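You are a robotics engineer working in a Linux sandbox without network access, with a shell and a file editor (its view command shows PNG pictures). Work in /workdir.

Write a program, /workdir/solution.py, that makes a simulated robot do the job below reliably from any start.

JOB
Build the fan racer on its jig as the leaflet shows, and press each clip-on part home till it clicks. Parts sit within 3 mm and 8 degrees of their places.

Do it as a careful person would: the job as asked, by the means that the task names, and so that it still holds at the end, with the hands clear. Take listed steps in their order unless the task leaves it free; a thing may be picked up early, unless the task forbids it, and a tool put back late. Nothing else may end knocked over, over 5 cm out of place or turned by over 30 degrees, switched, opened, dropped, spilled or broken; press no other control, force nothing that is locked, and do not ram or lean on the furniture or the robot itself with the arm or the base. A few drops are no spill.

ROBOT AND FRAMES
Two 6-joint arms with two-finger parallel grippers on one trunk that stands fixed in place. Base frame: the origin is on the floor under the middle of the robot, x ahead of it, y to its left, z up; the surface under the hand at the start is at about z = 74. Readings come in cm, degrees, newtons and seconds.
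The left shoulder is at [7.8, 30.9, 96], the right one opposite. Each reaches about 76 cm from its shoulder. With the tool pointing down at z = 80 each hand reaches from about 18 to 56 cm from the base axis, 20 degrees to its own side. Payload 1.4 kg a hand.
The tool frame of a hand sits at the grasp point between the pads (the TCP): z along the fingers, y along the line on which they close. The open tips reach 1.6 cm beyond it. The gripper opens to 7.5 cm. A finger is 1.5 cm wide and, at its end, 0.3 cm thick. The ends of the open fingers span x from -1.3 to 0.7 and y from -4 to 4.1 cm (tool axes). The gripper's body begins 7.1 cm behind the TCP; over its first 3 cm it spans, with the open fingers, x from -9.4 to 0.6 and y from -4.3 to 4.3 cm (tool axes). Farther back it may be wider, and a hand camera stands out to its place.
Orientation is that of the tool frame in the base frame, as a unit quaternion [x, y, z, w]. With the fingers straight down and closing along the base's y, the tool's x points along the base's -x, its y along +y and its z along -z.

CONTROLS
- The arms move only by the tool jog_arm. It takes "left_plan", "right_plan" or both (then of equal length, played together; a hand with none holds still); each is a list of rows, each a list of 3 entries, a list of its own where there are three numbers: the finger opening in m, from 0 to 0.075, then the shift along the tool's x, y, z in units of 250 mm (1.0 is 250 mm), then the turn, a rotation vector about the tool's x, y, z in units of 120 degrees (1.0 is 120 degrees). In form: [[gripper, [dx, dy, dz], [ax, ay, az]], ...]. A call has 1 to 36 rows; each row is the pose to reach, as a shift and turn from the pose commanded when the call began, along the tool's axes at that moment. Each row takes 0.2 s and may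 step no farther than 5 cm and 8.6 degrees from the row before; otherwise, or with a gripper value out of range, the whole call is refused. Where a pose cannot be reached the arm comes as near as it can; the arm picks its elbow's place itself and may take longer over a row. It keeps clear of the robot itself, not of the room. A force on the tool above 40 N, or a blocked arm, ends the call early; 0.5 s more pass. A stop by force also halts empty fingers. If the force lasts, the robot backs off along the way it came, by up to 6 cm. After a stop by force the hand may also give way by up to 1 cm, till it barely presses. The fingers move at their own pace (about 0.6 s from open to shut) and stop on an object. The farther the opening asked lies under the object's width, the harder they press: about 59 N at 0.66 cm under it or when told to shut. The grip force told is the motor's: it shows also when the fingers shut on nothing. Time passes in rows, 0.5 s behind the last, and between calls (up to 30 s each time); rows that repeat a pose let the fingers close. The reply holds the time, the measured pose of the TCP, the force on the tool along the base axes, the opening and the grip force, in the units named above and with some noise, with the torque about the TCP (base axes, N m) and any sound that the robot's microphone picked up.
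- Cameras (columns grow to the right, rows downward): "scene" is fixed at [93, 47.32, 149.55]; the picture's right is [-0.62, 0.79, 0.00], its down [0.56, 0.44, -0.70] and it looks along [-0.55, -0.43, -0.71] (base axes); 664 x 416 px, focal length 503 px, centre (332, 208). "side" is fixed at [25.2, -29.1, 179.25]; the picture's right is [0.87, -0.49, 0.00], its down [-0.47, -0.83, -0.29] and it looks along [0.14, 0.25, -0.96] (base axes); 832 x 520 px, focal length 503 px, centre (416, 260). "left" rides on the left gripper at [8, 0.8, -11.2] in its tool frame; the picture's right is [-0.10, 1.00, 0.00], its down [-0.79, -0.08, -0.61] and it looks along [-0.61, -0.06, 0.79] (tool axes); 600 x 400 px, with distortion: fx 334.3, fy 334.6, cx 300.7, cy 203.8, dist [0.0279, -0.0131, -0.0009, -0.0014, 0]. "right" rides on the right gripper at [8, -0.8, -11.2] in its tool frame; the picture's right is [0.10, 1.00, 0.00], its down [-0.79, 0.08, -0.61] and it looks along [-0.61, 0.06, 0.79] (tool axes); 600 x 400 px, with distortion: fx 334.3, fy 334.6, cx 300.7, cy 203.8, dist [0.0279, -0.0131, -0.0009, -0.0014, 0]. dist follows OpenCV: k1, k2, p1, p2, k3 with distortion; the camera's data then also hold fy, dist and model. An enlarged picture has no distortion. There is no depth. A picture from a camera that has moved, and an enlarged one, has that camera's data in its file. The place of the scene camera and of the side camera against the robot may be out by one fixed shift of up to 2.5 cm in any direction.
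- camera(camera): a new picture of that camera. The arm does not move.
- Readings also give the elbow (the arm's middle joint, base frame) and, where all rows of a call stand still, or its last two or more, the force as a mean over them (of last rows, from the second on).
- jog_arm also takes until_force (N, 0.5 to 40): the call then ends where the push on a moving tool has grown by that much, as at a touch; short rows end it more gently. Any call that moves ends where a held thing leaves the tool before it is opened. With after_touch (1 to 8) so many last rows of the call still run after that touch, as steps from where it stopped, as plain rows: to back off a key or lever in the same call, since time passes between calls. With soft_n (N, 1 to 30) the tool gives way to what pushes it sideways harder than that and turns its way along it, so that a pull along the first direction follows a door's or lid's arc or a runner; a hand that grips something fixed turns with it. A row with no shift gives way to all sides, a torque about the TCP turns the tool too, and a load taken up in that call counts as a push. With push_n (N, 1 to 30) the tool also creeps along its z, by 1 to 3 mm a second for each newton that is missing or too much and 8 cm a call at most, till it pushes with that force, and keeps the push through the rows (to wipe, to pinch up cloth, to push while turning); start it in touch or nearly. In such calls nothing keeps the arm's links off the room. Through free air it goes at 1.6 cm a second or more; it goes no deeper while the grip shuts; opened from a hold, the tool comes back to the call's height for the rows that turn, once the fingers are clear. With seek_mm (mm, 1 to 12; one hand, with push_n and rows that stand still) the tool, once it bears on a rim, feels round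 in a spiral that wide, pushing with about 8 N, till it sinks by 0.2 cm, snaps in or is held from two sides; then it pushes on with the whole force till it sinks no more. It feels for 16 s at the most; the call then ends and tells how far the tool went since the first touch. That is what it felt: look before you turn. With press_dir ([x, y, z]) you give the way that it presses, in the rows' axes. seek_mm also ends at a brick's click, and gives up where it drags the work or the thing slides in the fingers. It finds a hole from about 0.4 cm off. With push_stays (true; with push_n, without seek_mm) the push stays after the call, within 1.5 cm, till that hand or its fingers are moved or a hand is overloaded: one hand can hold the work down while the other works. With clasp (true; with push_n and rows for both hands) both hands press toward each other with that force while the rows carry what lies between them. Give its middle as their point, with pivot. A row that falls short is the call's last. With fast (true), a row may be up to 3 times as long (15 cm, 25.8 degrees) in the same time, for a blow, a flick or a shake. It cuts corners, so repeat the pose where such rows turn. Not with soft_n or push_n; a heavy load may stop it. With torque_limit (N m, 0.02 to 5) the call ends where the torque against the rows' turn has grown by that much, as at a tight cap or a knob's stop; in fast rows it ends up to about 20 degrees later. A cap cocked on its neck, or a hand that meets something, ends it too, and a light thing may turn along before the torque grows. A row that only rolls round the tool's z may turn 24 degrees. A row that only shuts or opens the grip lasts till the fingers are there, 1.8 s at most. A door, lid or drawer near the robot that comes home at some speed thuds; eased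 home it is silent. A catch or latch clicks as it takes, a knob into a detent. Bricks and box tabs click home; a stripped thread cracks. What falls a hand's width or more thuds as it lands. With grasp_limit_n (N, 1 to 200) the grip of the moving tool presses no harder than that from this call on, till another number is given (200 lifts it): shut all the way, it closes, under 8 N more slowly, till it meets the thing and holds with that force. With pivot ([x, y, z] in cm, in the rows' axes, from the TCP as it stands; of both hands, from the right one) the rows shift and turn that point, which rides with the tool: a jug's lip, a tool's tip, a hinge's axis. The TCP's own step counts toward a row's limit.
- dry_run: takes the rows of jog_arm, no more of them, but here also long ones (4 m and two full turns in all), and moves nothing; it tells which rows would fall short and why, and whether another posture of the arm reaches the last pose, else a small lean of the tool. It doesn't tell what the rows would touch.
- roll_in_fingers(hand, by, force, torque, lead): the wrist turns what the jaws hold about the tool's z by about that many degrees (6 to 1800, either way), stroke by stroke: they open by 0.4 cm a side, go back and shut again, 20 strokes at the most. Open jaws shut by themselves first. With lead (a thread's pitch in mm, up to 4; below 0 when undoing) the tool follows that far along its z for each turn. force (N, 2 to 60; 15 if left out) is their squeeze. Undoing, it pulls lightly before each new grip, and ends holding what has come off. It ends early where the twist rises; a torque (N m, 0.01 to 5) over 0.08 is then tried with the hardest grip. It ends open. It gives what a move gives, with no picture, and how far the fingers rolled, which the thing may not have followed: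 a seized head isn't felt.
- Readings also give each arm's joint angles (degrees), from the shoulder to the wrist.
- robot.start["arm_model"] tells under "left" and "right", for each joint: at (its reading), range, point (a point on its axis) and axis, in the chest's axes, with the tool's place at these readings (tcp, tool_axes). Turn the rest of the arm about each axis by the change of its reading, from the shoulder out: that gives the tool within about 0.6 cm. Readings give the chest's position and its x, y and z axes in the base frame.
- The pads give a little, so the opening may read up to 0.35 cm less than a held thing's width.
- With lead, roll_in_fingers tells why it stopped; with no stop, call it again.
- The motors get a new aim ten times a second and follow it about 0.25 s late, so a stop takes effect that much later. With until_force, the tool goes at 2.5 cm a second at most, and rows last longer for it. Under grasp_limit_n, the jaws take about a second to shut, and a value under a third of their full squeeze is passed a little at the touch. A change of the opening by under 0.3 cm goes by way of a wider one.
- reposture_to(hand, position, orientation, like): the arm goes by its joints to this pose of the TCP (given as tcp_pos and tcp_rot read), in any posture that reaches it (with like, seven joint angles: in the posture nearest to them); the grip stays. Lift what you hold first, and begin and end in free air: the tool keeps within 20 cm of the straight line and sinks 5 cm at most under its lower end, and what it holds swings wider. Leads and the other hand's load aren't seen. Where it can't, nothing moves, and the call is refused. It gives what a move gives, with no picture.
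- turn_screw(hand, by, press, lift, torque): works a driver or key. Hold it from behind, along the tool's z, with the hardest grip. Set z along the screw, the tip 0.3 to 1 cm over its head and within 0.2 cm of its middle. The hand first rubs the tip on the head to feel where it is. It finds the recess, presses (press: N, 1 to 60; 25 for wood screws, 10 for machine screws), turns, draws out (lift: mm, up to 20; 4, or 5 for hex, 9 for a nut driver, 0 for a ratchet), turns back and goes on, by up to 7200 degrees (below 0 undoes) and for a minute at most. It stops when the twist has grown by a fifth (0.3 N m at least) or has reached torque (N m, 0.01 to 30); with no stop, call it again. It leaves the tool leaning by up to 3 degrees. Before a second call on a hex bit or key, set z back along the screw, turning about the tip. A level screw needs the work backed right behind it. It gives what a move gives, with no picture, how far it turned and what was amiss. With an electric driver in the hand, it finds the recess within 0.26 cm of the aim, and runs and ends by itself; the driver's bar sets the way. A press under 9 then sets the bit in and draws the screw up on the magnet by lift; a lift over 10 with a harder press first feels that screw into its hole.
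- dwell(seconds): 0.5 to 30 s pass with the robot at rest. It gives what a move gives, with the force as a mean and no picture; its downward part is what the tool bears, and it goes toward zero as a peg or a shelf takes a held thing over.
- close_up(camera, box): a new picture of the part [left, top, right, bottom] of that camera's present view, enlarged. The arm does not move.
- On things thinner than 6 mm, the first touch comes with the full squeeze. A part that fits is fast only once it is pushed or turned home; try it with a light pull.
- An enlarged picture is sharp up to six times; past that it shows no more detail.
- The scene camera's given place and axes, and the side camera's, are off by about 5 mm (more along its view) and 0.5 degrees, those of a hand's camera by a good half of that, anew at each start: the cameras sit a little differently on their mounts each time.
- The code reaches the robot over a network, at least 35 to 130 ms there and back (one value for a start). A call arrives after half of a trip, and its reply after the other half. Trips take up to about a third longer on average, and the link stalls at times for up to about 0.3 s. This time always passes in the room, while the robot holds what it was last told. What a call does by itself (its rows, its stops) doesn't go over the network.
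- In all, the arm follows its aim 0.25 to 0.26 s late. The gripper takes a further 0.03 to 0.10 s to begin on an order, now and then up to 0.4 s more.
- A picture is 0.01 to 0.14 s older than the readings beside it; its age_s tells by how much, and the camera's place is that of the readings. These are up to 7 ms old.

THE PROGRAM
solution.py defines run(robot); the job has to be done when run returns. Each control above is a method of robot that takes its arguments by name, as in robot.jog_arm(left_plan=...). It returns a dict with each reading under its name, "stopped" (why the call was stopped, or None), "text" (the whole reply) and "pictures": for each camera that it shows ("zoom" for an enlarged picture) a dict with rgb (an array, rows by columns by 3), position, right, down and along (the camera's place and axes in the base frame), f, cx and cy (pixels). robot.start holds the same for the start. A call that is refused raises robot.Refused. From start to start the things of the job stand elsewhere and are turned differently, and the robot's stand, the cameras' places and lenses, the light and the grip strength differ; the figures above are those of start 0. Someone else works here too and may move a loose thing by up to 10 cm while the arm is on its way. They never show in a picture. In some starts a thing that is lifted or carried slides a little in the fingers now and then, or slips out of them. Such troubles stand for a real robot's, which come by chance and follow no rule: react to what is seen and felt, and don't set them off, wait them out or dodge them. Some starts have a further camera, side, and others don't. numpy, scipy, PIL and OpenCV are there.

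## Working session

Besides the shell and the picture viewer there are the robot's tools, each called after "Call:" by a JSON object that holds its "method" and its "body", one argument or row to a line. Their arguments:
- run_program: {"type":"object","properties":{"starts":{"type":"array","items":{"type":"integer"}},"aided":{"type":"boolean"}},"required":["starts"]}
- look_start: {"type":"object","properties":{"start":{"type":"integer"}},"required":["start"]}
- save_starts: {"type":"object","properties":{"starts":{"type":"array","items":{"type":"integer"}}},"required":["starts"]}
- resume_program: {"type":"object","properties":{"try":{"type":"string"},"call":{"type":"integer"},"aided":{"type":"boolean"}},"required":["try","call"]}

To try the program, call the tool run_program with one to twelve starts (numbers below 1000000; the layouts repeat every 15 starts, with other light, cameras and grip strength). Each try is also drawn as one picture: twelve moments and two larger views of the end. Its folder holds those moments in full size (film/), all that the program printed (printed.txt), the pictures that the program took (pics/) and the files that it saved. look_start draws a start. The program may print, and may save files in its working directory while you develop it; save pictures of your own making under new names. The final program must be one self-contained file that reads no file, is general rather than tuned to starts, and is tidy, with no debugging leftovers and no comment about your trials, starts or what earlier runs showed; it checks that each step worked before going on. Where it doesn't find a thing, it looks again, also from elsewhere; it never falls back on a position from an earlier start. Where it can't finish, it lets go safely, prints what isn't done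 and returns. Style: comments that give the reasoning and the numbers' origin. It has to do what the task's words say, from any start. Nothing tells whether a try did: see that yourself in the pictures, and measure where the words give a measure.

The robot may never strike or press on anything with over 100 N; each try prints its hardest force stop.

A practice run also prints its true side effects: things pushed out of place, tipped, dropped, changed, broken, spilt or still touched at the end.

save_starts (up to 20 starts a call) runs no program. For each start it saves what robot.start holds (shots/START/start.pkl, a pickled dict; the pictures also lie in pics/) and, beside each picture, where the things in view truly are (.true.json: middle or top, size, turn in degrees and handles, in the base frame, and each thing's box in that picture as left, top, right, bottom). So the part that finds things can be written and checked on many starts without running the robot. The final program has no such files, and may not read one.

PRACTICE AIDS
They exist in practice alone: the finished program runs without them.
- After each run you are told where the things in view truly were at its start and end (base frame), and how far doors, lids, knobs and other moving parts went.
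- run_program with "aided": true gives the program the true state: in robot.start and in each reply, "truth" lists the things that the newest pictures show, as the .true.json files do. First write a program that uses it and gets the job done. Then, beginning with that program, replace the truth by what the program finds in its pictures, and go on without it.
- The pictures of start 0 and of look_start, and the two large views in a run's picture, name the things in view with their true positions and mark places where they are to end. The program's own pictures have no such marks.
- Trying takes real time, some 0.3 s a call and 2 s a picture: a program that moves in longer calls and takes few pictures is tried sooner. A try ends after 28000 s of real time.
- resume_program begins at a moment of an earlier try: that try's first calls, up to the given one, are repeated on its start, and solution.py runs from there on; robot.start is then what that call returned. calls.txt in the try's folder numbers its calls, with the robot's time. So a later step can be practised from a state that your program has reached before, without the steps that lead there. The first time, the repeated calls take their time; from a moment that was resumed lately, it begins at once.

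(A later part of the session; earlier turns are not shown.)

```bash
cd /workdir && cat src/e_plan.py
```

```text
# ---------------------------------------------------------------------------------------------
# Planning: where there is room for the gripper, and how a part gets from where it lies to its seat.
# ---------------------------------------------------------------------------------------------
def finger_points():
    """Points on the fingers' edges and faces at an opening of 0, and how much of a further opening each
    goes along with. Near the tips they lie so close that no wall of the kit passes between them. A finger's
    hollow back is taken as filled."""
    points = []
    for depth in (0, 0.25, 0.5, 0.8, 1.1, 1.4, 1.8, 2.2, 2.7, 3.2, 3.8, 4.4, 5.1, 5.8, 6.6):
        back, inner, outer = (np.interp(depth, TIP - FINGER[::step, 0], FINGER[::step, k]) for k, step in ((1, 1), (2, 1), (3, 2)))
        points += [(x, inner, TIP - depth, 0) for x in np.linspace(back, 0.6, 2 if depth else 4)]
        points += [(x, outer, TIP - depth, 1) for x in np.linspace(back, 0.6, 3 if depth else 4)]
        points += [(x, 0.7 * outer, TIP - depth, 0.2) for x in np.linspace(back, 0.6, 2 if depth else 4) if depth < 1]
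    points = np.vstack([np.array(points) * (1, s, 1, 1) for s in BOTH])
    return points[:, :3], points[:, 3]


def bulk_points():
    """Points on the gripper's body, the wrist behind it, and the camera with its rod."""
    body = [(x, y, z) for x, y, z in product(np.linspace(-9.4, 0.7, 7), np.linspace(-4.8, 4.8, 7), (-6.9, -9, -11))
            if z > -7 or x in (-9.4, 0.7) or abs(y) > 4.7]
    wrist = [(4.5 * np.cos(a) - WRIST_TO_TCP[0], 4.5 * np.sin(a), z) for a in np.arange(10) * np.pi / 5 for z in (-14, -17, -21)]
    camera = [(8.3 + x, y, z - 11.5) for x, z in ((1.5, 0), (0, 1.5), (-1.5, 0), (0, -1.5)) for y in (-1.8, 0, 1.8)]
    return np.array(body + wrist + camera + [(x, 0, -11) for x in (2, 3.5, 5)])


FINGER_POINTS, OUTER = finger_points()
BULK_POINTS = bulk_points()
SIGHT_POINTS = np.linspace((1.5, 0, -1), (7, 0, -9.5), 16)       # from near the fingertips to the camera, whose view is to be free


class Space:
    """A map of the heights of some things in hundredths of a cm, kept once for each of some margins around them."""
    CELL, XS, YS = 0.1, np.arange(5, 90, 0.1), np.arange(-66, 66, 0.1)
    MARGINS = np.array([0, 0.1, 0.2, 0.3, 0.5, 0.9, 2.0])

    def __init__(self, solids):
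        top = np.zeros((len(self.XS), len(self.YS)), np.float32)
        for shape, T in solids:
            np.maximum(top, skyline(shape, T, self.XS, self.YS), out=top)
        self.layers = [np.round(100 * top).astype(np.int16)]
        for more in np.diff(self.MARGINS):
            disc = cv2.getStructuringElement(cv2.MORPH_ELLIPSE, (2 * round(more / self.CELL) + 1,) * 2)
            self.layers.append(cv2.dilate(self.layers[-1], disc) + np.int16(round(60 * more)))

    def cells(self, points):
        rows, columns = (np.clip((points[..., k] - line[0]) / self.CELL + 0.5, 0, len(line) - 1).astype(np.int32)
                         for k, line in enumerate((self.XS, self.YS)))
        return rows * len(self.YS) + columns

    def height(self, points, layer=0):
        return self.layers[layer].take(self.cells(points)) / np.float32(100)

    def clearance(self, points, layer):
        """How high the lowest of each set of points is over that layer."""
        return (points[..., 2] - self.height(points, layer)).min(-1)

    def level(self, points, layers):
        """How many of these layers each set of points is above."""
        cells, left, count = self.cells(points), np.arange(len(points)), np.zeros(len(points), int)
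        for layer in layers:
            left = left[(100 * points[left, :, 2] > self.layers[layer].take(cells[left])).all(-1)]
            count[left] += 1
        return count


def gripper_points(tools, widths, spare):
    """The points of the fingers, from where they hold to spare outside that, and of the bulk, at some tool poses."""
    tools = tools.astype(np.float32)
    fingers = np.tile(FINGER_POINTS.astype(np.float32), (len(tools), 1, 1))
    fingers[..., 1] += np.sign(FINGER_POINTS[:, 1]) * (np.reshape(widths, (-1, 1)) / 2 + spare * OUTER)
    return [p @ tools[:, :3, :3].swapaxes(1, 2) + tools[:, None, :3, 3] for p in (fingers, BULK_POINTS.astype(np.float32))]


def stance_costs(arm, space, tools, widths, spare, away):
    """What speaks against each of some tool poses (inf where it can't be taken). The fingers must have room
    to open by spare, and the tool to stand off by away (in the world's axes)."""
    costs, widths = np.full(len(tools), np.inf), np.broadcast_to(widths, len(tools))
    chosen = np.flatnonzero(tools[:, 2, 2] < 0)
    off = tools[chosen].copy()
    off[:, :3, 3] += np.broadcast_to(away, (len(tools), 3))[chosen]
    joints, joints_off = arm.flex.angles(tools[chosen]), arm.flex.angles(off)
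    joints, joints_off = (j - arm.flex.values[:6] for j in (joints, joints_off))
    left = np.minimum(leeway(joints), leeway(joints_off) + 2)
    wrist = tools[chosen, :3, 3] - tools[chosen, :3, :3] @ WRIST_TO_TCP
    fine = (left > 2) & (wrist[:, 1] * SIDES[arm.side] > -18)       # farther over, it would meet the other arm
    for T in arm.barred:
        fine &= (norm(tools[chosen, :3, 3] - T[:3, 3], axis=1) > 7) | ((tools[chosen, :3, :3] * T[:3, :3]).sum((1, 2)) < 2.95)
    near, room = fine & (tools[chosen, 0, 3] < 42), np.full(len(chosen), 20.0)
    room[near] = np.minimum(own_room(arm.side, joints[near]), own_room(arm.side, joints_off[near]))
    fine &= room > 0.5
    chosen, left, elbow, room = chosen[fine], left[fine], joints[fine, 2], room[fine]
    # The pose may yet have to be corrected by some degrees, a stretched arm is hard to steer, a folded one
    # hard to get clear of the robot again, and a leaning tool gives its camera a grazing view.
    costs[chosen] = 1.5 * np.exp(-(left - 2) / 5) + 4 * np.exp(-(elbow - 35) / 11) + 8 * np.exp(-room / 1.5)
    costs[chosen] += 3 * (1 + tools[chosen, 2, 2]) + 4 * np.maximum(-tools[chosen, 2, 0] - 0.5, 0)
    for some in np.array_split(chosen, len(chosen) // 500 + 1):
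        fingers, bulk = gripper_points(tools[some], widths[some], spare)
        costs[some] += np.array([np.inf, 7, 3.5, 1.5, 0.5, 0])[space.level(fingers, range(5))]
        costs[some] += np.array([np.inf, 4, 1, 0])[space.level(bulk, (4, 5, 6))]
        costs[some] += 5 * (space.clearance(SIGHT_POINTS @ tools[some, :3, :3].swapaxes(1, 2) + tools[some, None, :3, 3], 0) < 0)
    return costs


def pinch_grasps(pieces, frame, low, high, slack, dislike):
    """All grasps on the two faces of a part that lie at the heights low and high in some frame: for each
    the tool's pose in the part's frame, the middle of the pads' touch, the width, its weakness and its family."""
    cell, corners = 0.1, apply(frame, pieces.hull)
    us, vs = (np.arange(c.min() - 2.45, c.max() + 2.5, cell) for c in corners.T[:2])
    top, bottom = skyline(pieces, frame, us, vs), -skyline(pieces, np.diag([1, 1, -1, 1]) @ frame, us, vs)
    faces = ((np.abs(top - high) < slack) & (np.abs(bottom - low) < slack)).astype(np.float32)
    blocked = ((top > high + 0.07) | (bottom < low - 0.07)).astype(np.float32)
    grid = np.stack(np.meshgrid(us, vs, indexing="ij"), -1)
    offsets = np.stack(np.mgrid[-70:71, -70:71], -1) * cell
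    total = lambda image, mask: cv2.filter2D(image, -1, mask.astype(np.float32), borderType=cv2.BORDER_CONSTANT)
    found = []
    for angle, flip in product(rad(np.arange(0, 360, 6)), BOTH):
        z = np.array([np.cos(angle), np.sin(angle), 0])
        R = np.array([np.cross(flip * EZ, z), flip * EZ, z]).T
        x, depth = offsets @ R[:2, 0], -offsets @ z[:2]
        outline = lambda grown: (depth > -grown) & (x < 0.6 + grown) & (x > -0.58 - 0.9 * depth - 1.3 * grown)
        pad = (outline(-0.15) & (x > -0.9) & (depth < 2.6))[42:-42, 42:-42]
        count = total(faces, pad)
        good = (count > 3.5) & (total(blocked, outline(0.15)) + total(faces, outline(0) & (depth > 3.2)) < 0.5)
        for step in range(2, 9):
            rows, columns = (step * k for k in np.nonzero(good[::step, ::step]))
            if len(rows) <= 70:
                break
        count = count[rows, columns]
        u, v, squares = (total(faces * np.float32(g), pad)[rows, columns] / count for g in (grid[..., 0], grid[..., 1], (grid ** 2).sum(-1)))
        # A wide patch of touch keeps the part from turning between the pads, and a large one forgives a miss.
        # One that lies only along the pads' rims may squirt the part away.
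        weakness = 0.6 / np.sqrt(np.maximum(squares - u * u - v * v, 0.004)) + 0.4 / (cell * np.sqrt(count)) + dislike
        weakness += 4 * np.exp(-total(faces, pad & outline(-0.4)[42:-42, 42:-42])[rows, columns] / 3)
        for tip, middle, weak in zip(grid[rows, columns], zip(u, v), weakness):
            tool = pose(R, np.r_[tip, (low + high) / 2] - TIP * z)
            if ((corners - tool[:3, 3]) @ z).min() > -6:        # nothing reaches the gripper's body
                found.append((inv(frame) @ tool, apply(inv(frame), (*middle, (low + high) / 2)), high - low, weak, angle + 7 * flip + 20 * high))
    return found


def propeller_grasps():
    """The propeller has no two faces to pinch, so it is held by its rim, from above whichever way up it lies.
    On its post the fingers reach well under the blades; should it lie on the mat, they can only skim that."""
    found, over = [], shift(0, 0, 1) @ turn(turn(EZ, 7.6)[:3, 0], 180)     # turned over about a blade, only its hub differs

    def add(frame, way, tilt, heel, touch, width, weakness):
        """The frame's x runs from the one finger to the other, and the fingers lean about it toward their
        slanting edges. These end in the heel, and the heel and the touch are points in that frame."""
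        lean = turn(EZ, 90 - 90 * way) @ turn(EX, tilt) @ pose(np.array([EY, EX, -EZ]).T)
        tool = shift(*heel) @ lean @ shift(0.58, 0, -TIP)
        for side in (np.eye(4), over):
            found.append((side @ frame @ tool, apply(side @ frame, touch), width, weakness, len(found)))

    # Firmest is one finger on a blade's tip and the other across the two other blades, its slanting edge nearly flat.
    for way, tilt in product(BOTH, (32, 36, 40, 44)):
        low = min(-0.1, (0.5 if way > 0 else -0.1) - 4.2 * np.tan(rad(48 - tilt)))
        add(turn(EZ, 8 - 2 * way), way, tilt, (-0.6, 1.98 * way, low), (0, 0, 0.5), 5.5, 2)
    for tilt, low in ((42, 0.1), (43, 0.12)):
        add(turn(EZ, 6), 1, tilt, (-0.6, 1.98, low), (0, 0, 0.5), 5.5, 6)
    # The two edges of one blade can be come at from many more sides.
    blade = turn(EZ, 63.3) @ shift(2, 0.175, 0.5) @ turn(EX, 17.7) @ turn(EZ, 90)
    for way, tilt in [(1, tilt) for tilt in range(-30, 41, 10)] + [(-1, tilt) for tilt in range(-70, -9, 10)]:
        add(blade, way, tilt, apply(turn(EZ, 90 - 90 * way) @ turn(EX, tilt), (0, -0.43, -0.7)), (0, 0, 0), 2.45, 5)
    # The tips of two blades stand highest over the mat.
    for way, (tilt, low) in product(BOTH, ((-12, 0.35), (0, 0.1), (12, 0.1))):
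        add(turn(EZ, 35), way, tilt, (-0.1, 1.3 - 0.58 * way, low), (-0.1, 1.3, 0.5), 6.2, 7)
    return found


def touches(shape, axes):
    """The poses, with some given axes in a shape's frame, in which the shut fingertips come down on its top;
    the points that they touch; and what speaks against each: a slope or a brink, and a lever to tip it."""
    line, spots = np.arange(-14, 14, 0.05), np.arange(-2.4, 2.5, 0.2)
    top, cross = np.maximum(skyline(shape, np.eye(4), line, line), -20), cv2.getStructuringElement(cv2.MORPH_CROSS, (3, 3))
    tips = np.vstack([list(product(np.linspace(-0.58, 0.6, 9), np.linspace(-0.3, 0.3, 5), [TIP])), FINGER_POINTS]) - TIP * EZ
    found = [(np.zeros((0, 4, 4)), np.zeros((0, 3)), np.zeros(0))]
    for R in axes:
        points = (tips @ R.T).astype(np.float32)
        rows, columns = (np.round((spots[:, None] + points[:, k] - line[0]) / 0.05).astype(int) for k in (0, 1))
        lifts = top[rows[:, None], columns] - points[:, 2]
        lift = lifts.max(-1)
        middles, bearing = np.dstack([*np.meshgrid(spots, spots, indexing="ij"), lift]), lifts > lift[..., None] - 0.04
        touched = middles + bearing.astype(np.float32) @ points / bearing.sum(-1, keepdims=True)
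        doubt = 12 * np.maximum(cv2.dilate(lift, cross) - lift, lift - cv2.erode(lift, cross)) + 1.5 * norm(touched[..., :2], axis=-1)
        good = (doubt < 7) & (lift > 0)
        tools = np.tile(pose(R), (good.sum(), 1, 1))
        tools[:, :3, 3] = middles[good] - TIP * R[:, 2]
        found.append((tools, touched[good], doubt[good]))
    return [np.concatenate(column) for column in zip(*found)]


class Grasps:
    """The grasps of one kind of part, as arrays."""

    def __init__(self, kind):
        found = [grasp for pinch in KINDS[kind].pinches for grasp in pinch_grasps(FELT_SHAPES[kind], *pinch)] or propeller_grasps()
        self.tool, self.touch, self.width, self.weakness, family = (np.array(column, float) for column in zip(*found))
        self.family, self.alike = np.unique(family, return_inverse=True)[1], KINDS[kind].alike

    def blame(self, number):
        """A grasp that has failed would fail again, and so would those that come from within 15 degrees of it."""
        axes = (self.alike @ self.tool[number])[:, :3]
        like = (self.tool[:, :3, 2] @ axes[..., 2].T > 0.965) & (np.abs(self.tool[:, :3, 1] @ axes[..., 1].T) > 0.9)
        self.weakness += 2 * like.any(1)

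    def best(self, costs, count):
        """The cheapest few grasps of each family, i.e. of each way to come at a pair of faces."""
        order = np.lexsort((costs, self.family))
        rank = np.arange(len(order)) - np.searchsorted(self.family[order], self.family[order])
        return order[(rank < count) & np.isfinite(costs[order])]


def resting(shape, down):
    """The direction in a shape that ends up pointing down when it is let go with this one down."""
    planes = ConvexHull(shape.hull).equations
    weights = shape.skin[2].sum(0)
    depths = -planes @ np.r_[weights @ shape.skin[0] / weights.sum(), 1]
    for _ in range(12):     # it tips onto the facet that is under its middle, again and again
        down = planes[(planes[:, :3] @ down / depths).argmax(), :3]
    return down


def stances(arm, space, poses, alike, tools, widths, spare, away=None):
    """For each pose of a part and each grasp: the cost, and the number of the part's best look-alike.
    The tool stands off by away, or else 4 cm back."""
    frames, costs = (poses[:, None] @ alike).reshape(-1, 1, 4, 4), []
    for some in np.array_split(frames, min(len(frames) * len(tools) // 10000 + 1, len(frames))):
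        world = (some @ tools).reshape(-1, 4, 4)
        off = 4 * world[:, :3, :3] @ BACK if away is None else away
        costs.append(stance_costs(arm, space, world, np.broadcast_to(widths, (len(some), len(tools))).ravel(), spare, off))
    costs = np.concatenate(costs).reshape(len(poses), len(alike), len(tools))
    return costs.min(1), costs.argmin(1)


class Route:
    """The ways of one part to its seat. Where no grasp suits both the place where it lies and the seat,
    it is set down on the mat in between, turned or righted, and taken anew by either hand.
    With some points to keep from, it is only to be put aside. With askew, it is gripped as if it lay turned
    by that much, and the fingers, opened wider, are left to turn it their way."""
    DETOUR, TAKING_SPARE, PUTTING_SPARE = 4.0, 0.3, 0.15

    def __init__(self, arms, space, mat, part, grasps, seat, keep_from=(), askew=None):
        self.arms, self.space, self.mat, self.part, self.seat, self.keep_from = arms, space, mat, part, seat, keep_from
        self.kind, self.grasps, self.askew = KINDS[part.kind], grasps, askew
        self.lying, self.spare = (part.node.T, self.TAKING_SPARE) if askew is None else (part.node.T @ askew, 0.7)
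        g = self.grasps
        self.taking = {arm: self.takes(arm, self.lying[None], g.tool, g.width, self.spare)[0][0] + g.weakness for arm in arms}
        self.seating = {arm: self.seats(arm, g.tool, g.width, g.touch)[0] + g.weakness for arm in arms}
        self.few = np.unique(np.concatenate([g.best(c, 1) for c in (g.weakness, *self.taking.values(), *self.seating.values())]))

    def takes(self, arm, poses, tools, widths, spare=TAKING_SPARE):
        return stances(arm, self.space, poses, self.kind.alike, tools, widths, spare)

    def puts(self, arm, poses, tools, widths):
        return stances(arm, self.space, poses, self.kind.alike, tools, widths, self.PUTTING_SPARE, 3 * EZ)

    def seats(self, arm, tools, widths, touches):
        """The cost of seating the part with each of some grasps, and its pose then. Where the fingers have no room to
        go all the way, any part can be let go 3 mm short and be pressed home afterwards. A part that is held off its
        middle tends to tip as it is pressed, and one that is held high is aimed badly."""
        kind = self.kind
        endings = list(product(enumerate(kind.leans), ((0, 0), (kind.drop, 2) if kind.drop else (0.3, 8))))
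        goals = np.array([self.seat @ lean for (_, lean), _ in endings])
        stops = goals @ [shift(0, 0, short) for _, (short, _) in endings]
        costs, spins = stances(arm, self.space, stops, kind.spins, tools, widths, self.PUTTING_SPARE, 3 * self.seat[:3, 2])
        costs += [[4 * (leant > 0) + dislike] for (leant, _), (_, dislike) in endings]
        leverage = norm(touches[:, :2], axis=1) * (0.6 if kind.clips else 0.2) + 0.15 * np.abs(touches[:, 2])
        return costs.min(0) + leverage, goals[costs.argmin(0)] @ kind.spins[np.choose(costs.argmin(0), spins)]

    def spots(self, count):
        """Some well spread places on the mat with room around them, as near as may be to both arms."""
        space, size = self.space, norm(self.part.shape.hull[:, :2], axis=1).max()
        free = cv2.distanceTransform((np.abs(space.layers[0] / 100 - MAT_Z) < 0.1).astype(np.uint8), cv2.DIST_L2, 5).ravel() * space.CELL
        places = apply(self.mat, [(x, y, 0) for x in np.arange(-13, 14) for y in np.arange(-34, 35)])
        room = free[space.cells(places)] - size
        merit = np.where(room > 0.8, np.minimum(room, 3.5) - 0.1 * np.abs(places[:, 0] - 40) - 0.05 * np.abs(places[:, 1]), -np.inf)
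        for point in self.keep_from:
            merit[norm(places - point, axis=1) < 13] = -np.inf
        found = []
        while len(found) < count and np.isfinite(merit.max()):
            found.append(places[merit.argmax()])
            merit[norm(places - found[-1], axis=1) < 7] = -np.inf
        return found

    def postures(self):
        """The ways for the part to lie in between, each with the ways to be let go so that it falls that way.
        One regrasp turns it by a quarter at most, so from its back it goes by way of a side."""
        shape, down = self.part.shape, -self.part.node.T[2, :3]
        if down[2] < -0.7:
            return [(np.eye(4), [np.eye(4)])]
        downs = [-EZ]
        for start in [down] + [s * axis for axis in (EX, EY) for s in BOTH if down[2] > 0.5]:
            if all(np.max(self.kind.alike[:, :3, :3] @ resting(shape, start) @ other) < 0.9 for other in downs):
                downs.append(resting(shape, start))
        found = []
        for side in downs:
            lying = pose(aligning(side, -EZ))
            leans = [turn(axis, 13 * s) @ lying for axis in (EX, EY) for s in BOTH
                     if resting(shape, -(turn(axis, 16 * s) @ lying)[2, :3]) @ side > 0.98]
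            found.append((lying, [lying] + leans * bool(side @ down < 0.7)))
        return found

    @cached_property
    def rests(self):
        """Poses to let the part go in, the cost of going on from each, and that of going by one with each of the few grasps."""
        hull, g, postures = self.part.shape.hull, self.grasps, self.postures()
        stand = lambda T: shift(0, 0, -apply(T, hull)[:, 2].min()) @ T
        lying, let_go, falls_to, risks = [], [], [], []
        for spot, (posture, leans) in product(self.spots(6 if len(postures) < 3 else 3), postures):
            for yaw in turns(EZ, 12)[:max(12 // ((posture @ self.kind.alike @ inv(posture))[:, 2, 2] > 0.99).sum(), 1)]:
                let_go += [shift(*spot) @ yaw @ stand(lean) for lean in leans]
                falls_to += [len(lying)] * len(leans)
                risks += [self.DETOUR] + [self.DETOUR + 2] * (len(leans) - 1)
                lying.append(shift(*spot) @ yaw @ stand(posture))
        lying, let_go = np.reshape(lying, (-1, 4, 4)), np.reshape(let_go, (-1, 4, 4))
        few = g.tool[self.few], g.width[self.few]
        taking = {arm: self.takes(arm, lying, *few)[0] + g.weakness[self.few] for arm in self.arms}
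        putting = {arm: self.puts(arm, let_go, *few)[0] for arm in self.arms}
        via = dict.fromkeys(self.arms, np.inf)
        for _ in range(len(postures) + 1):
            values = np.min([(taking[arm] + np.minimum(self.seating[arm][self.few], via[arm])).min(1) for arm in self.arms], 0)
            values = np.minimum(values, 60)[falls_to] + risks       # a dead end is still a place to put it
            via = {arm: (putting[arm] + values[:, None]).min(0, initial=np.inf) for arm in self.arms}
        return let_go, values, via

    @cached_property
    def start(self):
        """The best way to take the part up: the cost of the whole way, the arm and the grasp's number."""
        totals = {arm: self.taking[arm] + (np.inf if len(self.keep_from) else self.seating[arm]) for arm in self.arms}
        least = self.hardship + min(c.min() for c in self.seating.values())
        if np.isfinite(self.hardship) and not min(c.min() for c in totals.values()) < least + self.DETOUR + 2:
            for arm, total in totals.items():
                total[self.few] = np.minimum(total[self.few], self.taking[arm][self.few] + self.rests[2][arm])
        arm = min(totals, key=lambda a: totals[a].min())
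        return totals[arm].min(), arm, totals[arm].argmin()

    @property
    def hardship(self):
        """The cost of the easiest grasp where the part lies."""
        return min(costs.min() for costs in self.taking.values())

    @property
    def direct(self):
        cost, arm, number = self.start
        return np.isclose(cost, self.taking[arm][number] + self.seating[arm][number])

    @cached_property
    def facing(self):
        """The look-alike of the lying part that this grasp goes for."""
        _, arm, number = self.start
        return self.kind.alike[self.takes(arm, self.lying[None], self.grasps.tool[[number]], self.grasps.width[number], self.spare)[1].item()]

    @property
    def first_stance(self):
        return self.lying @ self.facing @ self.grasps.tool[self.start[2]]

    def goal(self, arm, tool, number, to_seat=True):
        """Where to bring the part when a grasp has the tool at this pose in it: its pose there, and whether
        that is the seat. None if there is no place for it."""
        g = self.grasps
        cost, seat = (a[0] for a in self.seats(arm, tool[None], g.width[number], g.touch[[number]]))
        cost = cost + g.weakness[number] if to_seat and not len(self.keep_from) else np.inf
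        if not cost < min(c.min() for c in self.seating.values()) + self.DETOUR + 3:
            let_go, values, _ = self.rests
            # Fingers that reach under the part have to let it fall a little way.
            let_go, values = np.vstack([let_go, shift(0, 0, 0.8) @ let_go]), np.r_[values, values + 30]
            costs, alike = (a[:, 0] for a in self.puts(arm, let_go, tool[None], g.width[number]))
            if (costs + values).min(initial=np.inf) + 1 + self.DETOUR * self.part.detours < cost:
                best = (costs + values).argmin()
                return let_go[best] @ self.kind.alike[alike[best]], False
        return (seat, True) if np.isfinite(cost) else None
```

```bash
cd /workdir && cat src/d_arm.py
```

```text
# ---------------------------------------------------------------------------------------------
# The arms. Their joints here are: azimuth, shoulder, elbow, wrist pitch, wrist side and roll (degrees).
# ---------------------------------------------------------------------------------------------
# The links' sizes follow from the robot's arm model. The limits keep some degrees from the joints' ends,
# and the elbow away from the stretched arm.
SIDES = dict(left=1, right=-1)
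UPPER_ARM, FOREARM, CRANK, WRIST_LINK = 26.4, 25.224, 13.762, 7.4
WRIST_TO_TCP = np.array([4.4, 0, 16.63])
LOWEST, HIGHEST = np.array([-95, -40, 30, -85, -80, -114]), np.array([95, 110, 165, 85, 80, 114])
# Friction: a joint comes to rest this far behind its aim when it has turned down, or up (measured in free air).
LAG = np.array([[-0.22, -1.08, -0.55, -0.45, -0.41, -0.35], [0.25, 0.78, 0.68, 0.45, 0.41, 0.35]])
STIFFNESS = np.array([80, 80, 80, 10, 10, 10])      # N m per radian that a joint is held off its aim
WIDEST = 7.5
BEAM = (14, 89)         # the x of its front and the z of its top


def shoulder_of(side):
    return np.array([6.0, 30.0 * SIDES[side], 96.0])


def forward(side, joints):
    """The tool's pose at some joint angles, and how it turns and shifts per degree of each."""
    azimuth, shoulder, elbow, pitch, lean, roll = np.moveaxis(rad(joints), -1, 0)[..., None]
    out, across = np.cos(azimuth) * EX + np.sin(azimuth) * EY, np.cos(azimuth) * EY - np.sin(azimuth) * EX
    toward = lambda angle: np.sin(angle) * out + np.cos(angle) * EZ
    link = toward(shoulder + elbow + pitch)
    steps = [0 * out + shoulder_of(side), 2 * out, UPPER_ARM * toward(shoulder),
             FOREARM * toward(shoulder + elbow - rad(CRANK)), WRIST_LINK * link, 0 * out]
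    hinges = np.cumsum(np.stack(steps, -2), -2)
    z, level = np.cos(lean) * link + np.sin(lean) * across, np.cross(across, link)
    x = np.cos(roll) * level + np.sin(roll) * np.cross(z, level)
    T = np.zeros(x.shape[:-1] + (4, 4)) + np.eye(4)
    T[..., :3, :3] = np.stack([x, np.cross(z, x), z], -1)
    T[..., :3, 3] = hinges[..., 5, :] + T[..., :3, :3] @ WRIST_TO_TCP
    axes = np.stack([0 * out + EZ, across, across, across, -level, z], -2)
    rates = np.concatenate([axes, np.cross(axes, T[..., None, :3, 3] - hinges)], -1)
    return T, rad(np.swapaxes(rates, -1, -2))


def inverse(side, T):
    """The joint angles for some tool poses. Out of reach, the arm points that way with its elbow at 25 degrees."""
    x, z = T[..., :3, 0], T[..., :3, 2]
    wrist = T[..., :3, 3] - T[..., :3, :3] @ WRIST_TO_TCP - shoulder_of(side)
    out = unit(wrist * (1, 1, 0))
    across = np.cross(EZ, out)
    dot = lambda a, b: (a * b).sum(-1)
    link = unit(z - dot(z, across)[..., None] * across)
    far, high = dot(wrist - WRIST_LINK * link, out) - 2, (wrist - WRIST_LINK * link)[..., 2]
    bend = np.arccos(np.clip((far ** 2 + high ** 2 - UPPER_ARM ** 2 - FOREARM ** 2) / (2 * UPPER_ARM * FOREARM), -1, 0.98))
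    shoulder = np.arctan2(far, high) - np.arctan2(FOREARM * np.sin(bend), UPPER_ARM + FOREARM * np.cos(bend))
    elbow, level = bend + rad(CRANK), np.cross(across, link)
    pitch = np.arctan2(dot(link, out), link[..., 2]) % (2 * np.pi) - shoulder - elbow
    return deg(np.stack([np.arctan2(out[..., 1], out[..., 0]), shoulder, elbow, pitch, np.arcsin(np.clip(dot(z, across), -1, 1)),
                         np.arctan2(dot(x, np.cross(z, level)), dot(x, level))], -1))


def leeway(joints):
    """How many degrees the joint that is nearest to its limit has left."""
    return np.minimum(joints - LOWEST, HIGHEST - joints).min(-1)


def own_room(side, joints):
    """How many cm the hand has left before the robot stops it. As dry runs tell, the camera, the wrist and the
    corners of the gripper's body must keep 5 cm from the beam that bears the arms, and 10 cm from the shoulder."""
    T = forward(side, joints)[0]
    points = np.array([-WRIST_TO_TCP, (8.3, 0, -11.5), *product((-8, -1), (-4, 4), [-9])]) @ T[:, :3, :3].swapaxes(1, 2) + T[:, None, :3, 3]
    beam = norm(np.maximum(points[..., ::2] - BEAM, 0), axis=-1) - 5
    shoulder = norm((points - shoulder_of(side))[..., :2], axis=-1) - (18, 10, 10, 10, 10, 10)      # nearer, the azimuth would whip round
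    return np.minimum(beam, shoulder).min(1)


class Flex:
    """How an arm's true pose differs from its readings, learnt by a Kalman filter from its camera.

    Each joint is off by a constant, by its sag, by a gain, by the play in its gears and by a remainder
    that is forgotten as the arm moves on. The robot's place and the tool's mount are a little off too."""

    def __init__(self, side):
        self.side = side
        self.values = np.zeros(42)
        self.values[18:24] = (-0.15, 0, 0, 0, -0.1, -0.1)
        self.rest = np.array([0.1, 0.12, 0.15, 0.2, 0.2, 0.25])
        self.spread = np.diag(np.r_[[2] * 6, 0.01, [0.8] * 4, 0.01, [0.2] * 6, [0.06] * 6, self.rest,
                                    0.003, 0.003, 0.01, 1.5, 1.5, 0.7, [0.005] * 3, [0.3] * 3] ** 2)

    def features(self, joints, slack):
        levers = deg(forward(self.side, joints)[1][..., 5, :]) / (1, 50, 30, 15, 15, 15)
        terms = (1, levers, rad(joints - (0, 30, 90, 45, 0, 0)), slack, 1)
        return np.stack(np.broadcast_arrays(*terms), -2)

    def bend(self, joints, slack=0):
        return (self.features(joints, slack) * self.values[:30].reshape(5, 6)).sum(-2)

    @property
    def play(self):
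        return self.values[18:24]

    def mounts(self):
        return nudged(np.eye(4), self.values[30:36]), nudged(np.eye(4), self.values[36:])

    def tool(self, angles):
        """The tool's true pose at some true joint angles."""
        stand, mount = self.mounts()
        return stand @ forward(self.side, angles)[0] @ mount

    def angles(self, T):
        stand, mount = self.mounts()
        return inverse(self.side, inv(stand) @ T @ inv(mount))

    def slopes(self, joints, slack, point):
        """How a frame that rides on the tool at this point turns and shifts with each of the values."""
        T, rates = forward(self.side, joints + self.bend(joints, slack))
        carried = lambda arm: np.block([[np.eye(3), np.zeros((3, 3))], [-skew(arm), np.eye(3)]])
        arm = T[:3, :3] @ point
        by_joints = np.hstack([rates * row for row in self.features(joints, slack)])
        return carried(arm) @ np.c_[by_joints, carried(T[:3, 3]), np.kron(np.eye(2), T[:3, :3])]

    def forget(self, travel):
        """The remainder is new after some 25 degrees of travel."""
        kept = np.ones(42)
        kept[24:30] = np.exp(-travel / 25)
        self.values *= kept
        self.spread *= np.outer(kept, kept)
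        self.spread[24:30, 24:30] += np.diag(self.rest ** 2 * (1 - kept[24:30] ** 2))

    def unsettle(self, degrees):
        self.spread[24:30, 24:30] += np.diag((self.rest / self.rest[0] * degrees) ** 2)

    def learn(self, slopes, node):
        """Takes in what a fit has made of a node whose prior came from these slopes."""
        expected = slopes @ self.spread @ slopes.T
        gain = self.spread @ slopes.T @ np.linalg.inv(expected)
        self.values += gain @ gap(node.T, node.prior)
        self.spread -= gain @ (expected - node.spread) @ gain.T


class Arm:
    """One arm, steered by its true joint angles: the readings plus what Flex adds to them."""

    def __init__(self, robot, side):
        self.robot, self.side, self.flex = robot, side, Flex(side)
        self.opening, self.slack, self.barred = WIDEST, np.zeros(6), []
        self.aim, self.stops = None, 0
        self.joints = inverse(side, self.pose_in(robot.start))
        self.note(robot.start)
        self.eye_read = inv(self.pose_in(robot.start)) @ camera_pose(robot.start["pictures"][side])
        self.eye = self.eye_read.copy()

    def pose_in(self, reply):
        return pose(Rotation.from_quat(reply[f"{self.side}_tcp_rot"]).as_matrix(), reply[f"{self.side}_tcp_pos"])

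    def note_pose(self, T):
        joints = inverse(self.side, T)
        self.slack = np.clip(self.slack + (joints - self.joints) / 0.15, -1, 1)     # the play is about 0.15 degrees each way
        self.flex.forget(norm(joints - self.joints))
        self.joints = joints

    def note(self, reply):
        self.note_pose(self.pose_in(reply))
        self.width, self.force = reply[f"{self.side}_width"], np.array(reply[f"{self.side}_wrist_force"])
        self.reply = reply
        return reply

    @property
    def angles(self):
        return self.joints + self.flex.bend(self.joints, self.slack)

    @property
    def tool(self):
        return self.flex.tool(self.angles)

    def readings_for(self, angles):
        return angles - self.flex.bend(angles - self.flex.bend(angles))

    @property
    def aimless(self):
        """Rows count from the last aim, which is unknown after a row that fell short or a stop of either arm."""
        return self.aim is None or self.stops < self.robot.stops

    @property
    def astray(self):
        """Whether it has come to rest farther from its aim than friction accounts for."""
        return self.aimless or np.abs(inverse(self.side, self.aim) - self.joints).max() > 4

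    def aim_at(self, joints):
        return forward(self.side, np.clip(joints, LOWEST - 2, HIGHEST + 2))[0]

    def regain_aim(self):
        """A move to a given pose sets the aim anew."""
        self.note(self.robot.latest)
        self.aim = self.aim_at(self.joints)
        with suppress(self.robot.refused):
            self.note(self.robot.reposture_to(hand=self.side, position=self.aim[:3, 3].tolist(),
                                              orientation=Rotation.from_matrix(self.aim[:3, :3]).as_quat().tolist()))
        self.stops = self.robot.stops

    def come_to_rest(self):
        """The joints may creep on after the last row; those of a stretched arm for a second or two."""
        for _ in range(6):
            before = self.tool
            self.note(self.robot.dwell(seconds=0.5))
            if apart(before, self.tool)[0] < 0.07:
                return

    def send(self, aims, **options):
        """Plays some aims (poses as the arm reads them), cut into rows that are short enough."""
        rows, last = [], self.aim
        for aim in aims:
            step = gap(aim, last)
            count = int(max(norm(step[3:]) / 4.8, deg(norm(step[:3])) / 8.3)) + 1
            rows += [nudged(last, step * k / count) for k in range(1, count)] + [aim]
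            last = aim
        for first in range(0, len(rows), 36):
            chunk = rows[first:first + 36]
            plan = [[self.opening / 100, (D[:3, 3] / 25).tolist(), (deg(logr(D)) / 120).tolist()] for D in inv(self.aim) @ chunk]
            self.aim = chunk[-1]
            self.note(self.robot.jog_arm(**{f"{self.side}_plan": plan}, **options))
            if self.reply["stopped"] or "out of reach" in self.reply["text"]:
                if not self.reply["stopped"]: LOG(" <SHORT", self.reply["text"].split("can: ")[-1].split(")")[0], self.joints.round(), ">", end="")  #D
                self.aim = None
                break
        return self.reply

    def aims_for(self, way):
        """The aims that take the joints along a way of true angles. A joint that is to move is aimed ahead
        by its friction and play; one that is to stay is aimed at the middle of its dead band."""
        aims, angles, slack = [], self.angles, self.slack
        for goal in way:
            heading = np.sign(goal - angles) * (np.abs(goal - angles) > 0.012)
            angles, slack = np.where(heading, goal, angles), np.where(heading, heading, slack)
            joints = angles - self.flex.bend(self.readings_for(angles), slack)
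            aims.append(joints + LAG.mean(0) + heading * (LAG[1] - LAG[0]) / 2)
        return list(self.aim_at(np.array(aims)))

    def follow(self, way):
        """The first row only takes up the dead bands; else the joints would start one after the other, and the tool swerve."""
        if self.aimless:
            self.regain_aim()
        return self.send(self.aims_for([self.angles + np.clip(way[0] - self.angles, -0.015, 0.015), *way]))

    def line_to(self, goal, step):
        """The true angles along the straight line to a pose, in steps that shrink toward its end."""
        start = self.tool
        twist = gap(goal, start)
        length, left = max(norm(twist[3:]), deg(norm(twist[:3])) / 3, 1e-6), [0.0]
        while left[0] + 1.5 * min(step, 0.25 + 0.7 * left[0]) < length:
            left.insert(0, left[0] + min(step, 0.25 + 0.7 * left[0]))
        return list(self.flex.angles(np.array([nudged(start, twist * (1 - d / length)) for d in left])))

    def move(self, goal, step=2.5):
        return self.follow(self.line_to(goal, step))

    def settle(self, goal, back, within, point=(0, 0, TIP), tries=6):
        """Comes to a pose from the direction back, till a point on the tool is within so many cm of its
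        place across that direction. The joints stick and slip, so each arrival differs by about a
        millimetre; coming anew leaves them all leaning the way on. The aim leads by little, as a miss that
        stays may be something in the way; and a part that has snapped in meanwhile isn't lifted again."""
        lead, snaps = np.zeros(3), self.robot.snaps
        for attempt in range(tries + 1):
            miss = apply(goal, point) - apply(self.tool, point)
            along = miss @ back
            off = norm(miss - along * back)
            if attempt == tries or self.robot.snaps > snaps or (off < within * (1 + 0.12 * attempt) and abs(along) < 0.15):
                return off
            if attempt == 2 and off > 0.35:     # friction doesn't account for that much
                LOG(" <regain>", end="")  #D
                self.regain_aim()
            lead += miss * (0.4 if attempt else 0)
            aside = lead - (lead @ back) * back
            lead = aside * min(0.15 / max(norm(aside), 1e-6), 1) + np.clip(lead @ back, -0.1, 0.4) * back
            self.follow(self.flex.angles(np.array([moved(goal, lead + back * d) for d in (0.5, 0.5, 0.25, 0)])))

    def push(self, force, point, rows=2):
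        """Bears on what the hand touches with a force that acts at a point. Each joint is aimed beyond where it
        is by its share of the load; an aim straight beyond the tool would make the soft wrist shove sideways.
        An arm with a joint some 9 degrees off its aim counts as blocked, so the force is cut short of that."""
        if self.aimless:
            self.regain_aim()
        load = np.r_[np.cross(point - self.tool[:3, 3], force), force] / 100
        lean, friction = deg(load @ deg(forward(self.side, self.angles)[1]) / STIFFNESS), (LAG[1] - LAG[0]) / 2
        lean *= 7 / max(np.abs(lean).max(), 7)
        aim = self.aim_at(self.joints + LAG.mean(0) + lean + np.clip(lean, -friction, friction))
        return self.send([nudged(self.aim, gap(aim, self.aim) * k / rows) for k in range(1, rows + 1)])

    def grip(self, opening, **options):
        """Sets the fingers and waits for them."""
        self.opening = float(np.clip(opening, 0, WIDEST))
        if self.aimless:
            self.regain_aim()
        return self.send([self.aim], **options)
```

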